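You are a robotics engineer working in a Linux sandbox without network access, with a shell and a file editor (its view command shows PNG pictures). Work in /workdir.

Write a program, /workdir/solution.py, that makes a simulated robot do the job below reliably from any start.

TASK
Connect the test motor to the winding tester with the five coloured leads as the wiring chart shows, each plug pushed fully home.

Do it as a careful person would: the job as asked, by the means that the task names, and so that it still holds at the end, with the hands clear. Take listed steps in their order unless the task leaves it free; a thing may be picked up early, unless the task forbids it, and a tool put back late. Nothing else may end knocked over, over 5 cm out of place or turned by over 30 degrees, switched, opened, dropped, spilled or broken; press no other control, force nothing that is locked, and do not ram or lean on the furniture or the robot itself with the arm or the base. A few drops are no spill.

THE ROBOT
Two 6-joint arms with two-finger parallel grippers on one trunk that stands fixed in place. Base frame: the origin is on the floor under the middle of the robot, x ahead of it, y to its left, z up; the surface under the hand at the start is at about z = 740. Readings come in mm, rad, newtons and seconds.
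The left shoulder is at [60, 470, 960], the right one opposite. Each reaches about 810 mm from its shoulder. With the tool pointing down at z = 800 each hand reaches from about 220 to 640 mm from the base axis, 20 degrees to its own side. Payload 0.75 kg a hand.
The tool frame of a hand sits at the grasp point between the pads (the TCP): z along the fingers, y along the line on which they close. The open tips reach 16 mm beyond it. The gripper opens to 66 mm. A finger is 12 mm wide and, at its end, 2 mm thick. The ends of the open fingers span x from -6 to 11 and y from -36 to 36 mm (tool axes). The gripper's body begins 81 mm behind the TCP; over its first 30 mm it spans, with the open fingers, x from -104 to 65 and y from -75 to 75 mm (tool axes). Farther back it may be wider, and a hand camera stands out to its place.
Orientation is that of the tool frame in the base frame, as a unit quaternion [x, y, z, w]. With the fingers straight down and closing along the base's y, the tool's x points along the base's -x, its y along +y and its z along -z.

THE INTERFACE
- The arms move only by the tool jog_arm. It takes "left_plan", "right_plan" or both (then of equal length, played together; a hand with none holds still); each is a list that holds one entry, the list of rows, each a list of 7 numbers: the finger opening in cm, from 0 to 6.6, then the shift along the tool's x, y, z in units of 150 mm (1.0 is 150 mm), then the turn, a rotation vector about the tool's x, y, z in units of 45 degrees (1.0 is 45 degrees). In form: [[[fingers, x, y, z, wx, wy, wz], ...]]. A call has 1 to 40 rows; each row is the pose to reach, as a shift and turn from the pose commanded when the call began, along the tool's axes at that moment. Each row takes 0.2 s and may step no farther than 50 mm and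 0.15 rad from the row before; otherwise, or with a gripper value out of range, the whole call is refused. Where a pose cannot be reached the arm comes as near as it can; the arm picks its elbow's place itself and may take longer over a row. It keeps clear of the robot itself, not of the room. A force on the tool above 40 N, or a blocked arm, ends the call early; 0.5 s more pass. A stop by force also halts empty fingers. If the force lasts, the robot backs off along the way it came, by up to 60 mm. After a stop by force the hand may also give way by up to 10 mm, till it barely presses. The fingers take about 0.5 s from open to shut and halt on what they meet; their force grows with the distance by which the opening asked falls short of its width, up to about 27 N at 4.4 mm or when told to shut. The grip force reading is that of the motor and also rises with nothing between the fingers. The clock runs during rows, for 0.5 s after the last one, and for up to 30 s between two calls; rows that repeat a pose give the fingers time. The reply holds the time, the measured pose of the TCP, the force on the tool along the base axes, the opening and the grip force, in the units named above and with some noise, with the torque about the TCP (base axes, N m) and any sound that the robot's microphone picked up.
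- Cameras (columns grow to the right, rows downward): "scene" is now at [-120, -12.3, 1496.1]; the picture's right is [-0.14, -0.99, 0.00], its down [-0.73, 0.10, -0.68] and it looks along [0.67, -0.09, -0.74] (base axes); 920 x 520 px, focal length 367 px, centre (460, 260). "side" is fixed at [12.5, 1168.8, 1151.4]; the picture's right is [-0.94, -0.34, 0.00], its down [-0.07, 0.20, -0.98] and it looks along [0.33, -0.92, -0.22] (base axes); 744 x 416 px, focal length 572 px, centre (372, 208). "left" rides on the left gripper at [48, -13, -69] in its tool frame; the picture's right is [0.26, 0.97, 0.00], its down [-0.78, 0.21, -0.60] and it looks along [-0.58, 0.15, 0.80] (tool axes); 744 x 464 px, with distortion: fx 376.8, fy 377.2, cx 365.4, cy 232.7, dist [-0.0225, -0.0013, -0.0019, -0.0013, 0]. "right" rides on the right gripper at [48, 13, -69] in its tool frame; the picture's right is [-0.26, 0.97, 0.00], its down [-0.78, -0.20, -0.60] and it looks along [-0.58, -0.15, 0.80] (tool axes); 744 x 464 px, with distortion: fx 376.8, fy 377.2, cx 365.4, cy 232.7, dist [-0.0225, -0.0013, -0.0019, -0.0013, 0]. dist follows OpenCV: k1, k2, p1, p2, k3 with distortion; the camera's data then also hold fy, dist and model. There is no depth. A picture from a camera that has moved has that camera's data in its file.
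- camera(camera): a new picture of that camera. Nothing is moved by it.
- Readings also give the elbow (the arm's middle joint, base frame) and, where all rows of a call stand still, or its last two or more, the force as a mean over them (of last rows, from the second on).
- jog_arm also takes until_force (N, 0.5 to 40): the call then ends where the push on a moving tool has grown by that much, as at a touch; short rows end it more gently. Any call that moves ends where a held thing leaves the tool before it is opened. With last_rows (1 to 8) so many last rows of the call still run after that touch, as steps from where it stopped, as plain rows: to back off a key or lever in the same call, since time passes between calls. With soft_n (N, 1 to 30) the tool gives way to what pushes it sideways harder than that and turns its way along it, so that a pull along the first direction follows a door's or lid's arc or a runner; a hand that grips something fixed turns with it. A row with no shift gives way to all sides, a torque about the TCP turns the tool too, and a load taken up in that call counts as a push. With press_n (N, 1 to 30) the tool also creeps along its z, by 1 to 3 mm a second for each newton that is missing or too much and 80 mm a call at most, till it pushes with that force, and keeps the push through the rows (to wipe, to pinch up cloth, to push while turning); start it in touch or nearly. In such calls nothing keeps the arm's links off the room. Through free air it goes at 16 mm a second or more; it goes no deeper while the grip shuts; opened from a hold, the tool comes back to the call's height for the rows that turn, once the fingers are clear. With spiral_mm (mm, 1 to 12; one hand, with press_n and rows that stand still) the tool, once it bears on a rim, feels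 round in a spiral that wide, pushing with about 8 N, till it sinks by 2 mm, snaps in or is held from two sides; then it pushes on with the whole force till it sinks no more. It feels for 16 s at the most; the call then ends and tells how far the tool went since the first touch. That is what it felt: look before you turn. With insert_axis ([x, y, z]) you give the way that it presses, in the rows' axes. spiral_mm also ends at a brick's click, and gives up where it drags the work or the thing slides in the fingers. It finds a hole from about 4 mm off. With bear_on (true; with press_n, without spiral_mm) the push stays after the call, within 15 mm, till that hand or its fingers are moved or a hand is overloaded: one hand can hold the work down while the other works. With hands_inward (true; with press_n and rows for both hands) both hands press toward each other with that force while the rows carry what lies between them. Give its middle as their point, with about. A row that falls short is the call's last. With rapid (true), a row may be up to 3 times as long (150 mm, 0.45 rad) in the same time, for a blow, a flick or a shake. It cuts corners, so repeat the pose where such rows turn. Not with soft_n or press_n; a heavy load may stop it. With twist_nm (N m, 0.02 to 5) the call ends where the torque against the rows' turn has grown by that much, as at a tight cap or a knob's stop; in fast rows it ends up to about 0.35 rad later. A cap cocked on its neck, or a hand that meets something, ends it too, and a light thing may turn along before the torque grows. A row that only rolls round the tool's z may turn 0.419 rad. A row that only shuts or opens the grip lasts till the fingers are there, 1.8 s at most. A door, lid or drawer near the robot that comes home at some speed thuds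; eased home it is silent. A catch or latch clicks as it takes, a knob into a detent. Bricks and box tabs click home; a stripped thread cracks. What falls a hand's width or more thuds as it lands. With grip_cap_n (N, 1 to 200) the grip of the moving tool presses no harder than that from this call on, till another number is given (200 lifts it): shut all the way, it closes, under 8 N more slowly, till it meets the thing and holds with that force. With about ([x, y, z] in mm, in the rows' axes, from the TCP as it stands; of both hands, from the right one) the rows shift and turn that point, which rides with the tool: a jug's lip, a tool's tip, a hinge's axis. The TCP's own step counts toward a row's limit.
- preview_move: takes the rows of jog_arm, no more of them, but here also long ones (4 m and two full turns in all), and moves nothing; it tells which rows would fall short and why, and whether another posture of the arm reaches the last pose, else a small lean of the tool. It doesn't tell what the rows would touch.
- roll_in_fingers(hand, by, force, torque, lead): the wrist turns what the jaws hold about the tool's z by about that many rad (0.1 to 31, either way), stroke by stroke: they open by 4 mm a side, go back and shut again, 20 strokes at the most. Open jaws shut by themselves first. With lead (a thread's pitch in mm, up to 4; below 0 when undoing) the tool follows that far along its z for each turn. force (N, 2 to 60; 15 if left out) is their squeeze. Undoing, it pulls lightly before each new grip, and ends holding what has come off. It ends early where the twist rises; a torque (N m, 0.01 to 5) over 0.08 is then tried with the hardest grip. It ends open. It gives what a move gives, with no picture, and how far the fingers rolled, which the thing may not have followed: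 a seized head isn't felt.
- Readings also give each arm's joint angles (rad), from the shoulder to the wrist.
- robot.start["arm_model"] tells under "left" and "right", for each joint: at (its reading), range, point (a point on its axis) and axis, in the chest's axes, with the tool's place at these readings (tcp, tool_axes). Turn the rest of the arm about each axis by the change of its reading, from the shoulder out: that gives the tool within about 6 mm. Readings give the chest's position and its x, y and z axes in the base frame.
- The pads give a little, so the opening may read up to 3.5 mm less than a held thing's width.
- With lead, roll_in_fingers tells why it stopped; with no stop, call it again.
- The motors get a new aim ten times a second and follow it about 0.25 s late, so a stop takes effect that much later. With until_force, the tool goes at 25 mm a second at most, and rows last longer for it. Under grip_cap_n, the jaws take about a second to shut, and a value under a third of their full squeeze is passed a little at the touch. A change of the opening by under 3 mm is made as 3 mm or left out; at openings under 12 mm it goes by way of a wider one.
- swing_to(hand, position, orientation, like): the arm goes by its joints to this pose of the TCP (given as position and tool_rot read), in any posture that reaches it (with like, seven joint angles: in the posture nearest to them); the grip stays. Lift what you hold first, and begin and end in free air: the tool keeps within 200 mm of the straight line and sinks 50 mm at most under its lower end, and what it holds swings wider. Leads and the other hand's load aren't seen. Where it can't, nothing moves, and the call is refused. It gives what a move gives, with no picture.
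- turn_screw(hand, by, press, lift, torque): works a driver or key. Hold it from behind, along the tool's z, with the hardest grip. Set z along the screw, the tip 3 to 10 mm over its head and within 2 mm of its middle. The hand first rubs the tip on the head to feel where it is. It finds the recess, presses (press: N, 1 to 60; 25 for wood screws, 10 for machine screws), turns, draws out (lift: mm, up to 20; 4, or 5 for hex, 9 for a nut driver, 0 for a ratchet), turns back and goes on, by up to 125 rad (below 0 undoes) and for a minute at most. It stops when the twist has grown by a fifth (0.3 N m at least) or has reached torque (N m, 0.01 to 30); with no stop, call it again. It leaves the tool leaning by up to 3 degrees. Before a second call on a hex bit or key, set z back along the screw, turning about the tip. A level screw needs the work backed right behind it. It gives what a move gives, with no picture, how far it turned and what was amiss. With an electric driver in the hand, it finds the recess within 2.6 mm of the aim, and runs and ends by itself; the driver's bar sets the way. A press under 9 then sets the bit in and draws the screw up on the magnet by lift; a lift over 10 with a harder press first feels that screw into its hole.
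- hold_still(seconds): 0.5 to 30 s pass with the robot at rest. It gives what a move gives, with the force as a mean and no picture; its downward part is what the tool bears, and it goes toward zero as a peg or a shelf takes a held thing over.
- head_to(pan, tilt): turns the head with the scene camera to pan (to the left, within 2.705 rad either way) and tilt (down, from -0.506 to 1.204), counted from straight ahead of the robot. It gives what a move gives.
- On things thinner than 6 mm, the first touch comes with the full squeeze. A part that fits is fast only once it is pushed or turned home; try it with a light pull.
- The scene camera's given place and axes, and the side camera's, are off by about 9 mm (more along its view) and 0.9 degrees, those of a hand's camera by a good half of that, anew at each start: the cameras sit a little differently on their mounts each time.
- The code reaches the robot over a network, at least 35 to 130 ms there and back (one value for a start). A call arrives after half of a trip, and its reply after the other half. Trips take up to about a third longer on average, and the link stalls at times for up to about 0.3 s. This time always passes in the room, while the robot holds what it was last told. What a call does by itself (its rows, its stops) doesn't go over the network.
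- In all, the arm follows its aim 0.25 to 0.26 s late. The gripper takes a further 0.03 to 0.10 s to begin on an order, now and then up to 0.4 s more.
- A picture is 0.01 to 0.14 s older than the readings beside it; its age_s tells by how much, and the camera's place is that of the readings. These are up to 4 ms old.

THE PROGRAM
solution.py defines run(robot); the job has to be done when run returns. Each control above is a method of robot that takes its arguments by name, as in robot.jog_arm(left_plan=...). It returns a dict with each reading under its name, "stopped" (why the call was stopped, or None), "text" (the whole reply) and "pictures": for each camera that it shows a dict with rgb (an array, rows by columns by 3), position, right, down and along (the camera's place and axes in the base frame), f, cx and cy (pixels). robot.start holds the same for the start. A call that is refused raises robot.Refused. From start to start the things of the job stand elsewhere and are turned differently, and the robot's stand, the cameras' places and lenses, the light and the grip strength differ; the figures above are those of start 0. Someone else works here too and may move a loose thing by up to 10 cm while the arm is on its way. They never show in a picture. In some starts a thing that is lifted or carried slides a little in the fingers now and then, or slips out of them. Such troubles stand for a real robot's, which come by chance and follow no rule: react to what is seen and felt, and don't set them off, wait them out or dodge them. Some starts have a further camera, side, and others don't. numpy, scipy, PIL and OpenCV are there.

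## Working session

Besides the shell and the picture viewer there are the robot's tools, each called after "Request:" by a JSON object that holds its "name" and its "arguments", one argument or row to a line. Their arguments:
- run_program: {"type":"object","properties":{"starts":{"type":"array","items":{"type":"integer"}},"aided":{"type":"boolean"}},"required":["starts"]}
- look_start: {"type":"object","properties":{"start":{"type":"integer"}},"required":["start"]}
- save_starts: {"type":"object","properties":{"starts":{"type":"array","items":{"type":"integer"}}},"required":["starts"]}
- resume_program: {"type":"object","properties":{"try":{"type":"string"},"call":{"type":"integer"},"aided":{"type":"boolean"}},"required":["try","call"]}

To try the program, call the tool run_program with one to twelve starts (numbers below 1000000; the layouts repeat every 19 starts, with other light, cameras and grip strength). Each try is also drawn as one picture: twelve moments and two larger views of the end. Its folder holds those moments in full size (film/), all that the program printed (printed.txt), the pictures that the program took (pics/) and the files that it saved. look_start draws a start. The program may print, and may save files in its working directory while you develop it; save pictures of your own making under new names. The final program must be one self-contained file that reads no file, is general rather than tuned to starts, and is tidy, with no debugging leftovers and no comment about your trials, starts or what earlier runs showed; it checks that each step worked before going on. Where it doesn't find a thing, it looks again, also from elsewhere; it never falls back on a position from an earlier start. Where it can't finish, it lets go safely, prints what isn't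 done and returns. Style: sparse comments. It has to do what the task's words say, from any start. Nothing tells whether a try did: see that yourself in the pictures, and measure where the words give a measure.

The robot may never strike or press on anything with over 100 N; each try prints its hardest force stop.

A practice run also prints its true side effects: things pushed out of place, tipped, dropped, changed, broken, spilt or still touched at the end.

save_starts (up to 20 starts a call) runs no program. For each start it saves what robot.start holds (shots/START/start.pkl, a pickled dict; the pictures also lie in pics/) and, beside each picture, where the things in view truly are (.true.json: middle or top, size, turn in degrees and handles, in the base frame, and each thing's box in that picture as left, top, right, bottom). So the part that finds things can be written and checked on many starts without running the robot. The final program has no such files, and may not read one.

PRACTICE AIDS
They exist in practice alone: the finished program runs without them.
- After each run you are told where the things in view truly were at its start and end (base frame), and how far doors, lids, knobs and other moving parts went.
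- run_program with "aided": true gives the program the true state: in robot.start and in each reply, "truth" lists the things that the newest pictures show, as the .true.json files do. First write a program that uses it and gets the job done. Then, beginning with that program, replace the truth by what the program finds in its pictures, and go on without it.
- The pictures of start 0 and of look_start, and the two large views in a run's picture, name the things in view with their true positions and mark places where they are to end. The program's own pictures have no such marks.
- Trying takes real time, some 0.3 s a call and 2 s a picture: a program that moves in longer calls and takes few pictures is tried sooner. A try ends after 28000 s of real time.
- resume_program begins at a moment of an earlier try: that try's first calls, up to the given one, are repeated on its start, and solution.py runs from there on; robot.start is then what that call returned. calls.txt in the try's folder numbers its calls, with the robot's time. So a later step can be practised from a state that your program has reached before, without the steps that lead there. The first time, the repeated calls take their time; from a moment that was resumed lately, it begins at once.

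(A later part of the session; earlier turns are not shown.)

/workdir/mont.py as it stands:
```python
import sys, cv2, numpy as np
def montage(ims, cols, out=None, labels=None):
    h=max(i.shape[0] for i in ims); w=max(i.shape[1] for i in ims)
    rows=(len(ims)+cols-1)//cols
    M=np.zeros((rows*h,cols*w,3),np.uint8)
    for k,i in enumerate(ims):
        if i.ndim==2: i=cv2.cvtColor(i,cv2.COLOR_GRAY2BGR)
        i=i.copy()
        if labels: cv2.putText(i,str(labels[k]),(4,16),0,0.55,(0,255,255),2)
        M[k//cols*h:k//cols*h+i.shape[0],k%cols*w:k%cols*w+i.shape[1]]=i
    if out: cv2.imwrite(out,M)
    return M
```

View /workdir/view/a.png

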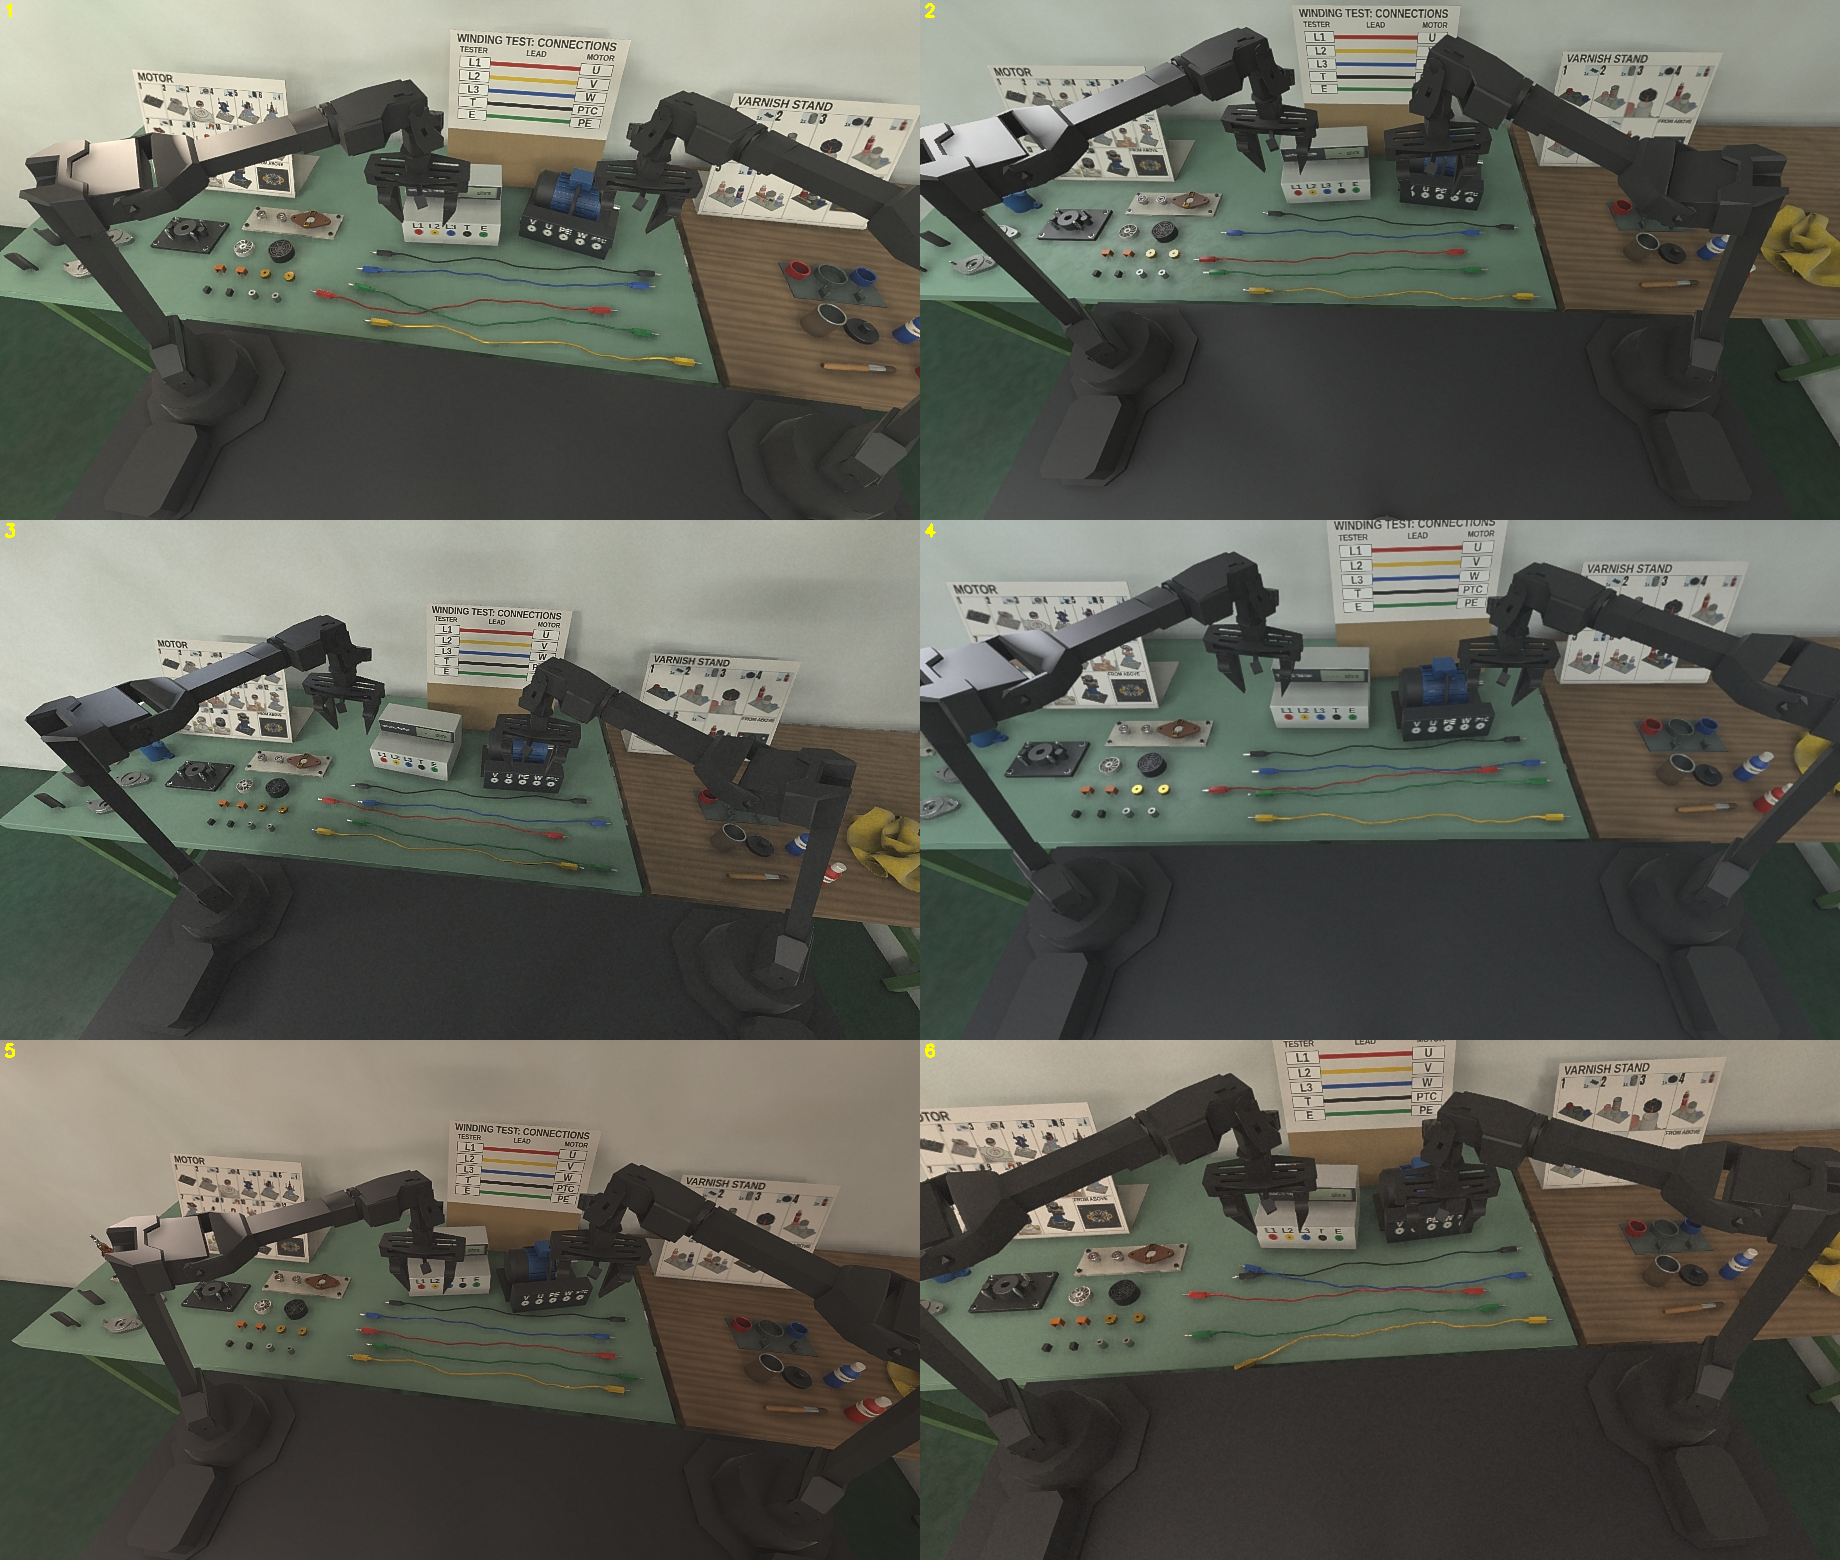

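View /workdir/view/b.png

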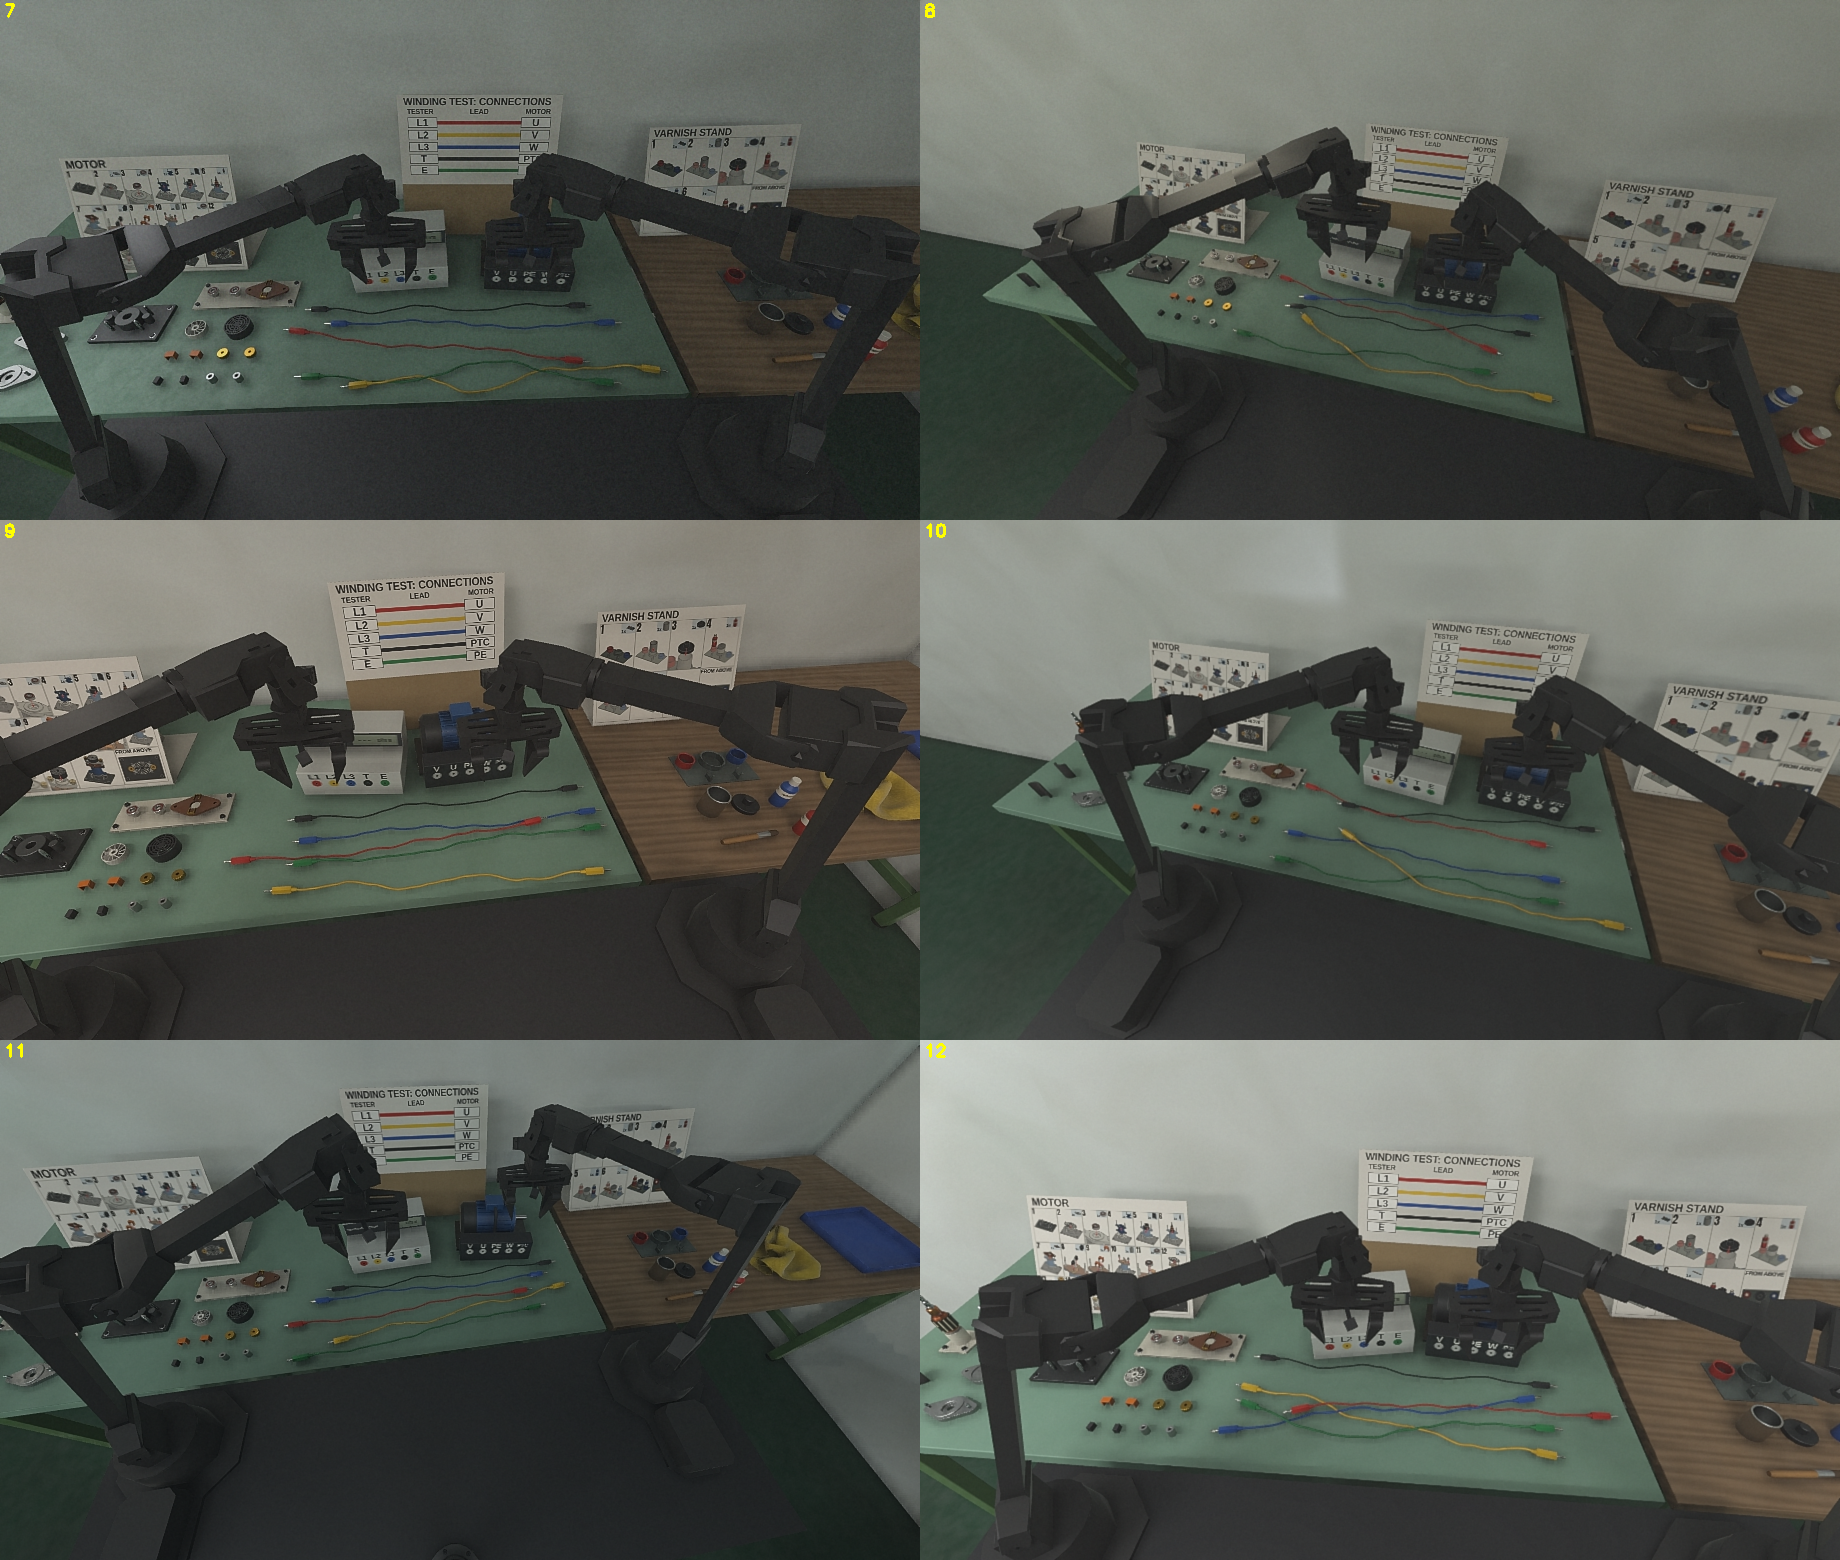

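View /workdir/view/c.png

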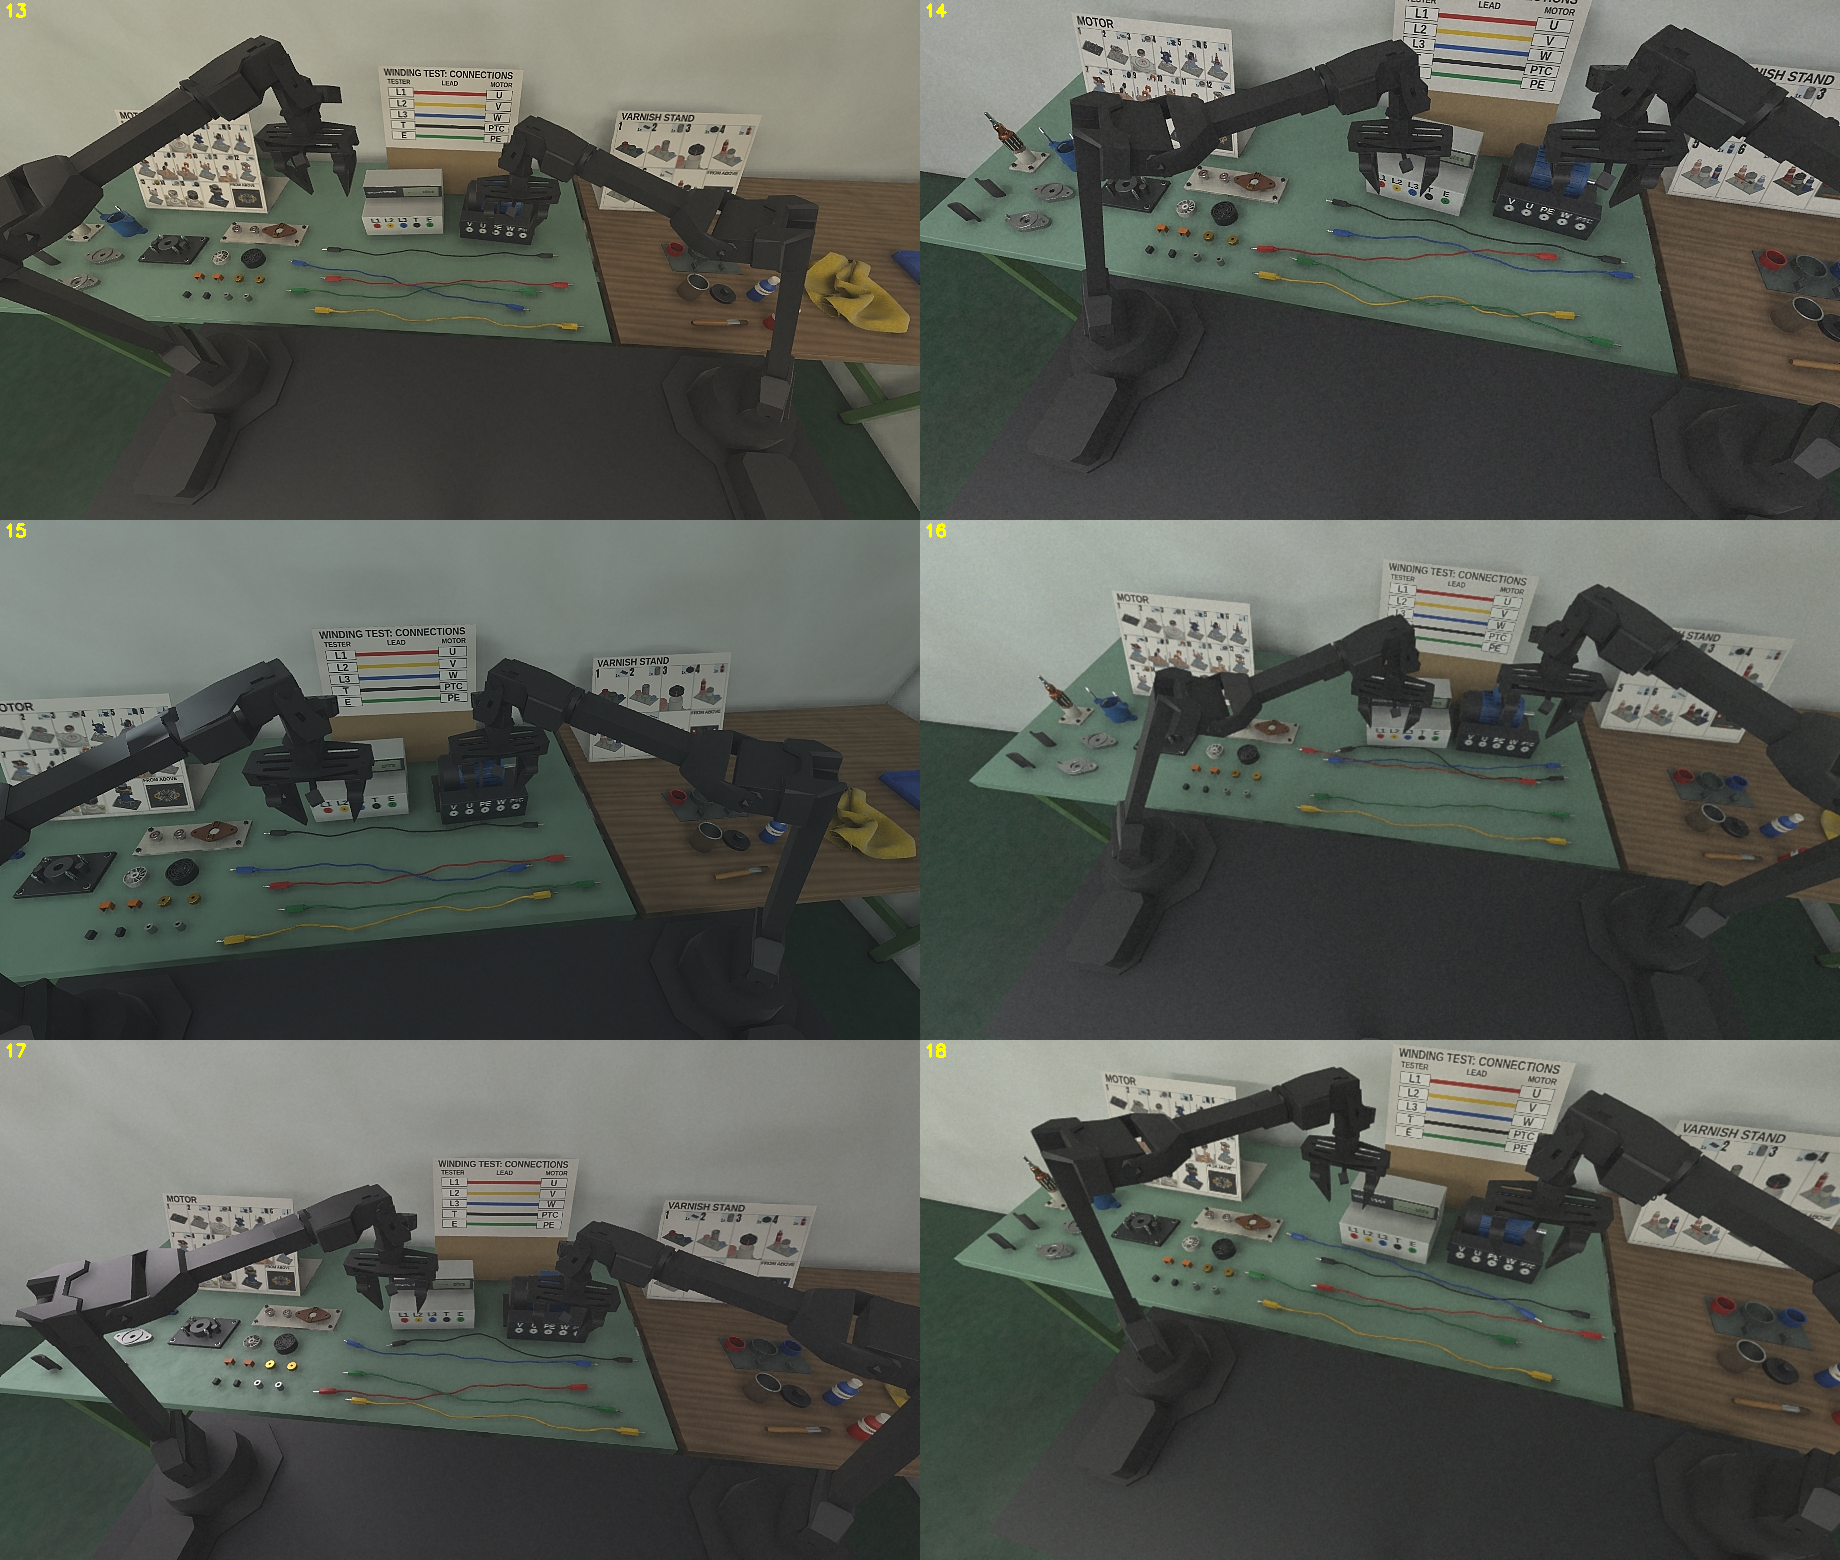

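```bash
cd /workdir; python3 -c "
from mont import *
ims=[];lab=[]
for s in (1,4,7,8,12,16):
    for c in ('left','right'):
        ims.append(cv2.imread(f'shots/{s}/pics/000_{c}.png')); lab.append(f'{s}{c}')
montage(ims[:6],2,'view/a.png',lab[:6]);montage(ims[6:],2,'view/b.png',lab[6:])
"
python3 -c "
import json,pickle,numpy as np
for s in range(19):
    st=pickle.load(open(f'shots/{s}/start.pkl','rb'))
    d={}
    for c in st['pictures']:
        for t in json.load(open(f'shots/{s}/pics/000_{c}.true.json'))['things']:
            if 'plug' not in t['name'] and 'lead' not in t['name']: d[t['name']]=(t['centre'],t['yaw'],[k for k in t if k not in ('name','centre','yaw','size','tilt','foot_top_z','box')])
    print(s,d)
    print('    ',[(c,p['f'],p['cx'],p['cy'],p['rgb'].shape[:2]) for c,p in st['pictures'].items()], st['pictures']['scene']['position'])
"
```

```text
0 {'test motor': ([636.0, -187.0, 810.0], -95.0, [])}
     [('scene', 367.1, 460.0, 260.0, (520, 920)), ('right', 376.8, 365.4, 232.7, (464, 744)), ('left', 376.8, 365.4, 232.7, (464, 744)), ('side', 571.5, 372.0, 208.0, (416, 744))] [-120.   -12.3 1496.1]
1 {'test motor': ([628.0, -156.0, 810.0], -104.0, [])}
     [('scene', 391.6, 460.0, 260.0, (520, 920)), ('right', 376.8, 365.4, 232.7, (464, 744)), ('left', 376.8, 365.4, 232.7, (464, 744)), ('side', 410.8, 372.0, 208.0, (416, 744))] [-124.1   11.4 1490.3]
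2 {'winding tester': ([637.0, 184.0, 802.0], -85.0, [])}
     [('scene', 345.2, 460.0, 260.0, (520, 920)), ('right', 376.8, 365.4, 232.7, (464, 744)), ('left', 376.8, 365.4, 232.7, (464, 744)), ('side', 438.0, 372.0, 208.0, (416, 744))] [-129.1    1.5 1483.5]
3 {'test motor': ([595.0, -103.0, 810.0], -89.0, [])}
     [('scene', 329.8, 460.0, 260.0, (520, 920)), ('right', 376.8, 365.4, 232.7, (464, 744)), ('left', 376.8, 365.4, 232.7, (464, 744)), ('side', 571.5, 372.0, 208.0, (416, 744))] [-121.9    9.  1493. ]
4 {'test motor': ([599.0, -152.0, 810.0], -85.0, [])}
     [('scene', 385.3, 460.0, 260.0, (520, 920)), ('right', 376.8, 365.4, 232.7, (464, 744)), ('left', 376.8, 365.4, 232.7, (464, 744)), ('side', 423.6, 372.0, 208.0, (416, 744))] [-1.2740e+02 -1.4000e+00  1.4854e+03]
5 {'winding tester': ([630.0, 145.0, 802.0], -79.0, [])}
     [('scene', 338.3, 460.0, 260.0, (520, 920)), ('right', 376.8, 365.4, 232.7, (464, 744)), ('left', 376.8, 365.4, 232.7, (464, 744)), ('side', 480.9, 372.0, 208.0, (416, 744))] [-122.    11.1 1493.1]
6 {'test motor': ([642.0, -159.0, 810.0], -84.0, [])}
     [('scene', 397.5, 460.0, 260.0, (520, 920)), ('right', 376.8, 365.4, 232.7, (464, 744)), ('left', 376.8, 365.4, 232.7, (464, 744)), ('side', 571.5, 372.0, 208.0, (416, 744))] [-129.2   -5.2 1483.6]
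7 {'test motor': ([608.0, -203.0, 810.0], -95.0, [])}
     [('scene', 392.1, 460.0, 260.0, (520, 920)), ('right', 376.8, 365.4, 232.7, (464, 744)), ('left', 376.8, 365.4, 232.7, (464, 744)), ('side', 469.8, 372.0, 208.0, (416, 744))] [-116.1   -1.7 1500.9]
8 {'test motor': ([600.0, -27.0, 810.0], -88.0, [])}
     [('scene', 335.5, 460.0, 260.0, (520, 920)), ('right', 376.8, 365.4, 232.7, (464, 744)), ('left', 376.8, 365.4, 232.7, (464, 744)), ('side', 420.2, 372.0, 208.0, (416, 744))] [-118.    22.6 1502.5]
9 {'test motor': ([631.0, -120.0, 810.0], -87.0, [])}
     [('scene', 402.9, 460.0, 260.0, (520, 920)), ('right', 376.8, 365.4, 232.7, (464, 744)), ('left', 376.8, 365.4, 232.7, (464, 744)), ('side', 428.6, 372.0, 208.0, (416, 744))] [-120.9  -11.3 1494.7]
10 {'test motor': ([645.0, -191.0, 810.0], -94.0, [])}
     [('scene', 357.0, 460.0, 260.0, (520, 920)), ('right', 376.8, 365.4, 232.7, (464, 744)), ('left', 376.8, 365.4, 232.7, (464, 744)), ('side', 417.5, 372.0, 208.0, (416, 744))] [-120.4   20.3 1497.7]
11 {'test motor': ([611.0, -247.0, 810.0], -96.0, [])}
     [('scene', 317.5, 460.0, 260.0, (520, 920)), ('right', 376.8, 365.4, 232.7, (464, 744)), ('left', 376.8, 365.4, 232.7, (464, 744)), ('side', 431.8, 372.0, 208.0, (416, 744))] [-128.4  -11.6 1485.2]
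12 {'winding tester': ([613.0, 101.0, 802.0], -80.0, [])}
     [('scene', 407.8, 460.0, 260.0, (520, 920)), ('right', 376.8, 365.4, 232.7, (464, 744)), ('left', 376.8, 365.4, 232.7, (464, 744)), ('side', 446.7, 372.0, 208.0, (416, 744))] [-114.4    6.7 1504.3]
13 {'test motor': ([635.0, -61.0, 810.0], -95.0, [])}
     [('scene', 322.0, 460.0, 260.0, (520, 920)), ('right', 376.8, 365.4, 232.7, (464, 744)), ('left', 376.8, 365.4, 232.7, (464, 744)), ('side', 571.5, 372.0, 208.0, (416, 744))] [-123.6    5.5 1490.1]
14 {'winding tester': ([637.0, 56.0, 802.0], -99.0, [])}
     [('scene', 409.9, 460.0, 260.0, (520, 920)), ('right', 376.8, 365.4, 232.7, (464, 744)), ('left', 376.8, 365.4, 232.7, (464, 744)), ('side', 571.5, 372.0, 208.0, (416, 744))] [-130.6   15.1 1483.4]
15 {'test motor': ([608.0, -149.0, 810.0], -87.0, [])}
     [('scene', 383.1, 460.0, 260.0, (520, 920)), ('right', 376.8, 365.4, 232.7, (464, 744)), ('left', 376.8, 365.4, 232.7, (464, 744)), ('side', 571.5, 372.0, 208.0, (416, 744))] [-115.9  -10.6 1502.4]
16 {'winding tester': ([621.0, 10.0, 802.0], -84.0, [])}
     [('scene', 335.3, 460.0, 260.0, (520, 920)), ('right', 376.8, 365.4, 232.7, (464, 744)), ('left', 376.8, 365.4, 232.7, (464, 744)), ('side', 571.5, 372.0, 208.0, (416, 744))] [-122.7   10.7 1479.3]
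17 {'test motor': ([599.0, -172.0, 810.0], -89.0, [])}
     [('scene', 339.5, 460.0, 260.0, (520, 920)), ('right', 376.8, 365.4, 232.7, (464, 744)), ('left', 376.8, 365.4, 232.7, (464, 744)), ('side', 472.5, 372.0, 208.0, (416, 744))] [-117.2    7.8 1499.7]
18 {'winding tester': ([603.0, 176.0, 802.0], -95.0, [])}
     [('scene', 363.3, 460.0, 260.0, (520, 920)), ('right', 376.8, 365.4, 232.7, (464, 744)), ('left', 376.8, 365.4, 232.7, (464, 744)), ('side', 451.4, 372.0, 208.0, (416, 744))] [-130.5   19.1 1484.6]
```

View /workdir/view/a.png

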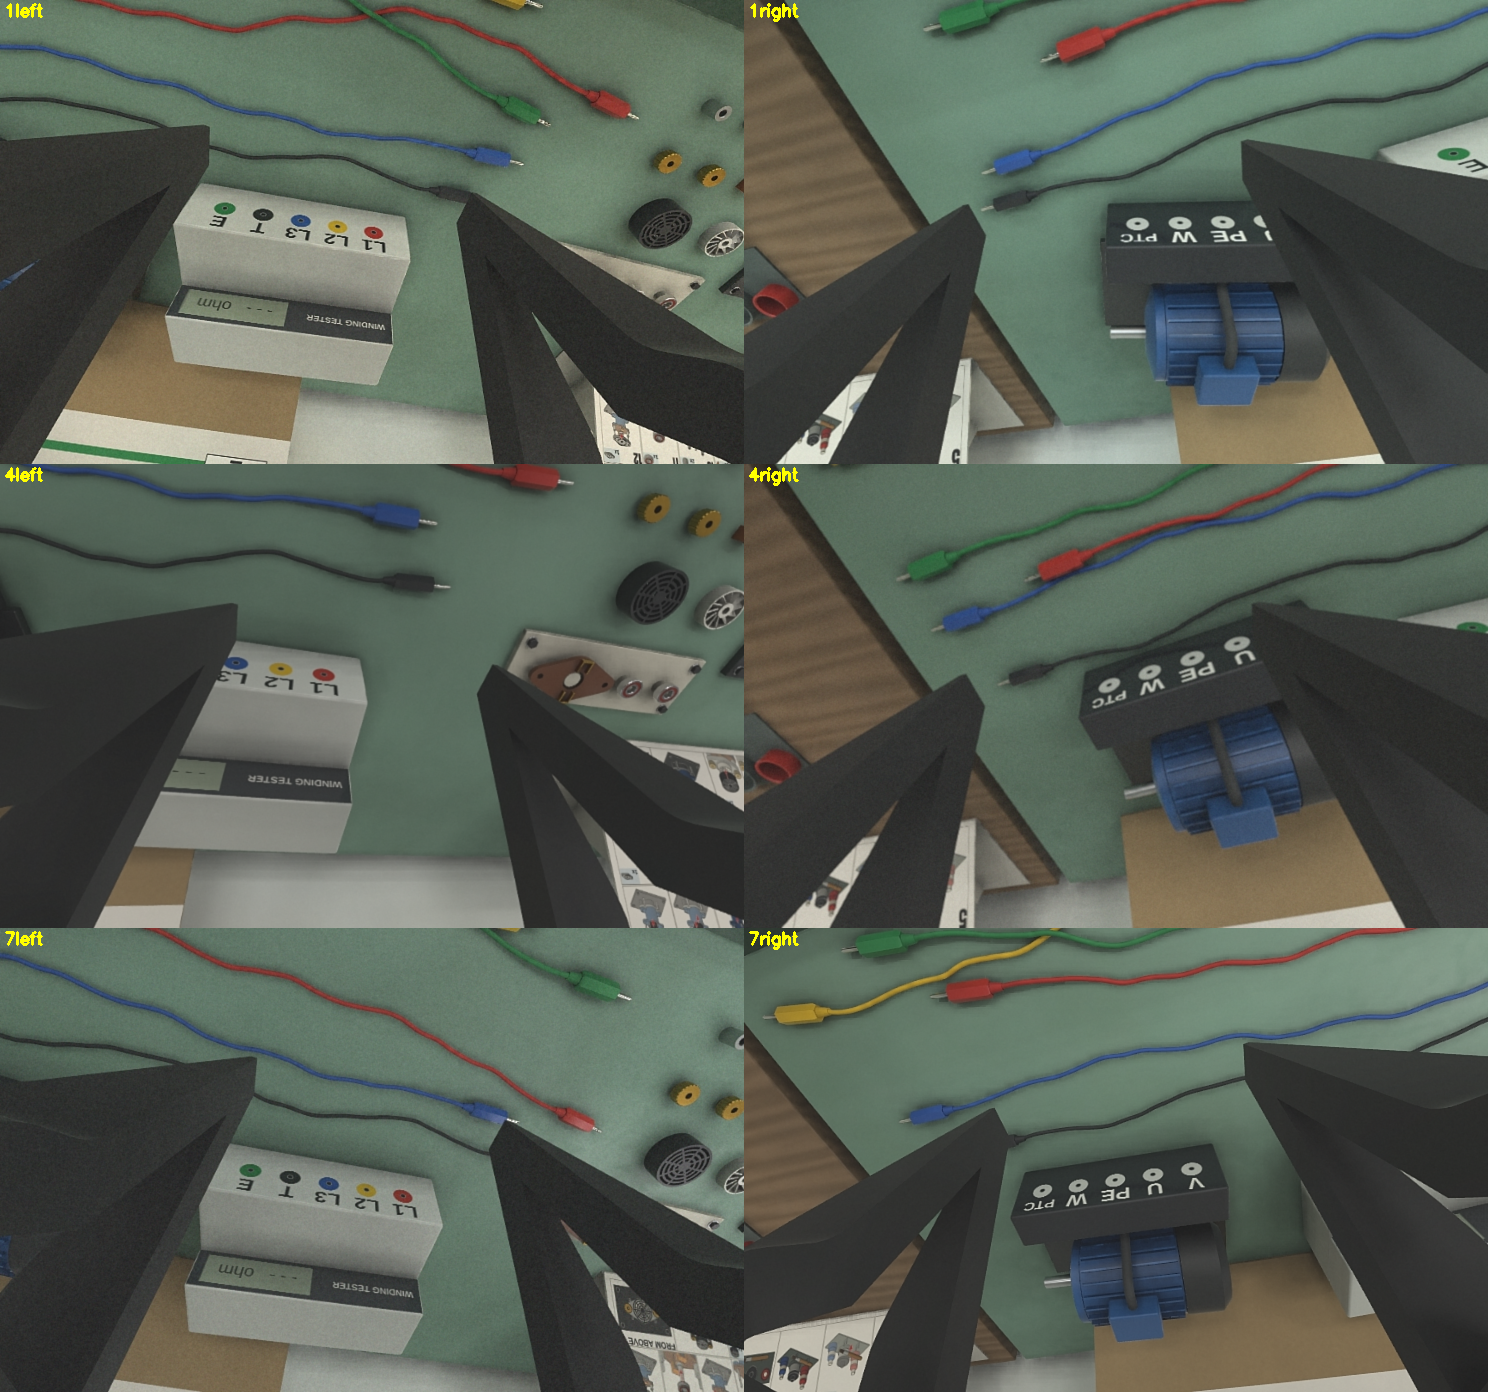

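```bash
cd /workdir; mkdir -p dev; cat > dev/base.py <<'E'
import pickle, time
import numpy as np, cv2
from scipy.spatial.transform import Rotation as Rot
np.set_printoptions(precision=2, suppress=True, linewidth=170)
DOWN=np.diag([-1.,1.,-1.])
def rz(a): return Rot.from_rotvec([0,0,a]).as_matrix()
def ry(a): return Rot.from_rotvec([0,a,0]).as_matrix()
def rx(a): return Rot.from_rotvec([a,0,0]).as_matrix()
def att(heading,pitch,roll=0):
    h,p,r=np.radians([heading,pitch,roll])
    return rz(h)@rx(r)@ry(-p)@DOWN
class Bot:
    def __init__(s,robot):
        s.r=robot; s.last=robot.start; s.grip={h:min(6.6,robot.start[h+'_finger_gap']/10) for h in('left','right')}; s.log=[]
    def pose(s,h):
        return np.array(s.last[h+'_position'],float),Rot.from_quat(s.last[h+'_tool_rot']).as_matrix()
    def rows(s,h,P,R,step=35,turn=0.12,grip=None,hold=0):
        p,r=s.pose(h)
        if grip is not None: s.grip[h]=grip/10
        d=r.T@(np.array(P,float)-p); w=Rot.from_matrix(r.T@R).as_rotvec()
        n=int(max(1,np.ceil(np.linalg.norm(d)/step),np.ceil(np.linalg.norm(w)/turn)))
        rows=[[s.grip[h],*(d*k/n/150),*(w*k/n/(np.pi/4))] for k in range(1,n+1)]
        return [[float(x) for x in q] for q in rows+[rows[-1]]*hold]
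    def jog(s,h,rows,**k):
        t=time.time()
        s.last=s.r.jog_arm(**{h+'_plan':[rows]},**k)
        s.log.append(('jog',h,rows,k,{a:b for a,b in s.last.items() if a!='pictures'}))
        if s.last['stopped']: print('STOPPED',s.last['stopped'])
        return s.last
    def go(s,h,P,R,step=35,turn=0.12,grip=None,hold=0,**k):
        o=s.jog(h,s.rows(h,P,R,step,turn,grip,hold),**k)
        p,r=s.pose(h)
        print(h,'go',np.array(P),'err',p-P,np.degrees(Rot.from_matrix(r@R.T).as_rotvec()),'F',o[h+'_wrist_force'],'q',o[h+'_joint angles'],'t',o['clock'])
        return o
    def pic(s,c,tag=''):
        o=s.r.camera(camera=c)
        s.log.append(('pic',c,tag,o,{a:b for a,b in s.last.items() if a!='pictures'}))
        return o['pictures'][c]
    def save(s): pickle.dump(s.log,open('log.pkl','wb'))
E
cat > dev/e1.py <<'E'
def run(robot):
    b=Bot(robot)
    try:
        t=time.time()
        o=b.go('left',[330,250,1000],att(0,20)); print(o['text'],list(o),list(o.get('pictures',{})),time.time()-t)
        b.go('right',[330,-330,1000],att(0,20))
        t=time.time()
        o=robot.camera(camera='scene'); print(o['text'],list(o),time.time()-t)
        for P,a in (([420,110,880],(0,30,0)),([440,110,810],(0,30,0)),([470,110,795],(0,30,0)),([470,70,795],(0,30,-20)),([450,150,795],(-15,30,0)),([470,110,795],(0,15,0)),([420,110,860],(0,15,0))):
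            b.go('left',P,att(*a)); b.go('left',P,att(*a)); b.pic('left')
        b.pic('side')
        b.go('left',[370,280,860],att(90,30)); b.pic('left')
        b.go('left',[370,290,800],att(90,30)); b.pic('left')
        b.go('left',[370,290,800],att(90,30),grip=14,hold=3); b.pic('left')
        b.go('left',[370,290,800],att(90,30),grip=0,hold=3); b.pic('left')
        b.go('left',[370,290,800],att(90,30),grip=30,hold=3); b.pic('left')
        b.pic('side')
        b.go('left',[330,250,1000],att(0,20))
        for P,a in (([420,-180,880],(0,30,0)),([440,-180,810],(0,30,0)),([470,-180,795],(0,30,0)),([470,-140,795],(0,30,20)),([450,-220,795],(15,30,0)),([470,-180,795],(0,15,0)),([420,-180,860],(0,15,0))):
            b.go('right',P,att(*a)); b.go('right',P,att(*a)); b.pic('right')
        b.go('right',[370,-320,860],att(-90,30)); b.pic('right')
        b.go('right',[370,-330,800],att(-90,30)); b.pic('right')
    finally:
        b.save()
E
cat dev/base.py dev/e1.py > solution.py
```

```text
(no output)
```

Request:
{"name": "run_program", "arguments": {
  "starts": [0],
  "aided": true
}}

```text
start 0: the program ran to its end; ended at 49 s after 62 calls; force stops 0; side effects: none; picture: runs/002_start0/film.png
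truly, at the start (base frame, mm): red test lead middle [371.0, -21.0, 743.0]; red plug middle [370.0, 300.0, 747.0], turned 0.0 degrees; red plug middle [373.0, -341.0, 747.0], turned 0.0 degrees; yellow test lead middle [284.0, -42.0, 743.0]; yellow plug middle [303.0, 278.0, 747.0], turned -4.0 degrees; yellow plug middle [264.0, -362.0, 747.0], turned -4.0 degrees; blue test lead middle [429.0, -3.0, 743.0]; blue plug middle [443.0, 317.0, 747.0], turned -2.0 degrees; blue plug middle [416.0, -323.0, 747.0], turned -2.0 degrees; black test lead middle [489.0, -63.0, 743.0]; black plug middle [477.0, 257.0, 747.0], turned 2.0 degrees; black plug middle [500.0, -384.0, 747.0], turned 2.0 degrees; green test lead middle [329.0, 46.0, 743.0]; green plug middle [329.0, 367.0, 747.0], turned 0.0 degrees; green plug middle [328.0, -274.0, 747.0], turned 0.0 degrees; test motor middle [636.0, -187.0, 810.0], turned -95.0 degrees
truly, at the end (base frame, mm): red test lead middle [371.0, -21.0, 743.0]; red plug middle [370.0, 300.0, 747.0], turned 0.0 degrees; red plug middle [373.0, -341.0, 747.0], turned 0.0 degrees; yellow test lead middle [284.0, -42.0, 743.0]; yellow plug middle [303.0, 278.0, 747.0], turned -4.0 degrees; yellow plug middle [264.0, -362.0, 747.0], turned -4.0 degrees; blue test lead middle [429.0, -3.0, 743.0]; blue plug middle [443.0, 317.0, 747.0], turned -2.0 degrees; blue plug middle [416.0, -323.0, 747.0], turned -2.0 degrees; black test lead middle [489.0, -63.0, 743.0]; black plug middle [477.0, 257.0, 747.0], turned 2.0 degrees; black plug middle [500.0, -384.0, 747.0], turned 2.0 degrees; green test lead middle [329.0, 46.0, 743.0]; green plug middle [329.0, 367.0, 747.0], turned 0.0 degrees; green plug middle [328.0, -274.0, 747.0], turned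 0.0 degrees; test motor middle [636.0, -187.0, 810.0], turned -95.0 degrees
0.3, -0.3] q [0.731, 0.55, 0.0, 1.813, -0.414, 1.187, 2.546] t 26.5
left go [ 330  250 1000] err [-3.1 -0.5 -4.7] [0.7  0.08 0.01] F [-0.6, 0.0, -1.6] q [0.841, -0.162, 0.0, 2.012, -0.3, 1.082, 0.953] t 29.9
right go [ 420 -180  880] err [-0.4 -7.1  2.4] [-0.63  0.57 -0.29] F [-0.9, -2.6, 0.2] q [0.829, 0.29, 0.0, 1.901, -0.616, 0.695, 1.26] t 31.9
right go [ 420 -180  880] err [-0.2  1.1 -1.2] [ 0.   -0.13  0.  ] F [-2.1, -1.6, -0.1] q [0.843, 0.307, 0.0, 1.894, -0.641, 0.677, 1.297] t 32.6
right go [ 440 -180  810] err [-2.4  4.5  1.6] [ 0.1  -0.27  0.5 ] F [-2.9, -2.0, 0.7] q [0.813, 0.485, 0.0, 1.876, -0.787, 0.536, 1.445] t 33.8
right go [ 440 -180  810] err [ 1.1  0.5 -0.6] [ 0.22 -0.02  0.06] F [-2.4, -2.6, 0.7] q [0.801, 0.49, 0.0, 1.874, -0.784, 0.531, 1.44] t 34.6
right go [ 470 -180  795] err [ 0.4 -1.3 -0.8] [ 0.06 -0.02 -0.22] F [-1.6, -3.0, 1.3] q [0.749, 0.572, 0.0, 1.787, -0.77, 0.511, 1.382] t 35.5
right go [ 470 -180  795] err [ 1.7 -0.9 -0.1] [ 0.06 -0.27 -0.22] F [-1.7, -2.3, 1.6] q [0.749, 0.574, 0.0, 1.782, -0.771, 0.513, 1.382] t 36.2
right go [ 470 -140  795] err [-0.2  6.1  0.7] [-0.07 -0.27  0.77] F [0.1, 1.7, 0.8] q [0.728, 0.574, 0.0, 1.827, -0.71, 0.166, 1.475] t 37.5
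right go [ 470 -140  795] err [ 0.1 -1.4 -3.3] [ 0.21  0.45 -0.59] F [0.7, 1.6, -0.5] q [0.716, 0.574, 0.0, 1.843, -0.726, 0.155, 1.508] t 38.4
right go [ 450 -220  795] err [-0.3  0.8 -4.7] [-0.16  0.53 -0.03] F [1.9, 1.9, -1.2] q [0.653, 0.464, 0.0, 2.018, -0.817, 0.26, 1.147] t 39.8
right go [ 450 -220  795] err [-0.9 -0.3  0.4] [-0.21  0.02  0.42] F [1.5, 2.5, -2.6] q [0.653, 0.449, 0.0, 2.028, -0.829, 0.26, 1.148] t 40.6
right go [ 470 -180  795] err [ 1.2 -6.2  8.4] [-0.02 -0.63 -0.7 ] F [-3.0, -1.9, 0.8] q [0.672, 0.592, 0.0, 1.623, -0.257, 0.73, 0.859] t 42.0
right go [ 470 -180  795] err [-0.3  0.  -0.2] [ 0.04  0.07 -0.34] F [-1.7, -1.4, 1.4] q [0.681, 0.62, 0.0, 1.604, -0.246, 0.731, 0.853] t 42.7
right go [ 420 -180  860] err [ 1.   1.5 -8.5] [-0.3   0.18  0.54] F [2.6, 2.7, -1.3] q [0.756, 0.415, 0.0, 1.74, -0.246, 0.813, 0.899] t 43.9
right go [ 420 -180  860] err [-1.   1.1  0.4] [0.23 0.18 0.03] F [3.4, 2.6, -1.1] q [0.756, 0.394, 0.0, 1.742, -0.236, 0.829, 0.899] t 44.7
right go [ 370 -320  860] err [3.  3.5 6.6] [ 0.67 -0.73  1.03] F [1.0, 0.8, 0.8] q [0.682, 0.349, 0.0, 1.868, -0.421, 1.276, 2.435] t 48.1
right go [ 370 -330  800] err [-1.1  1.5  3.4] [ 0.26 -0.07 -0.57] F [-0.4, 0.1, 1.4] q [0.66, 0.476, 0.0, 1.93, -0.447, 1.117, 2.517] t 49.1
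```

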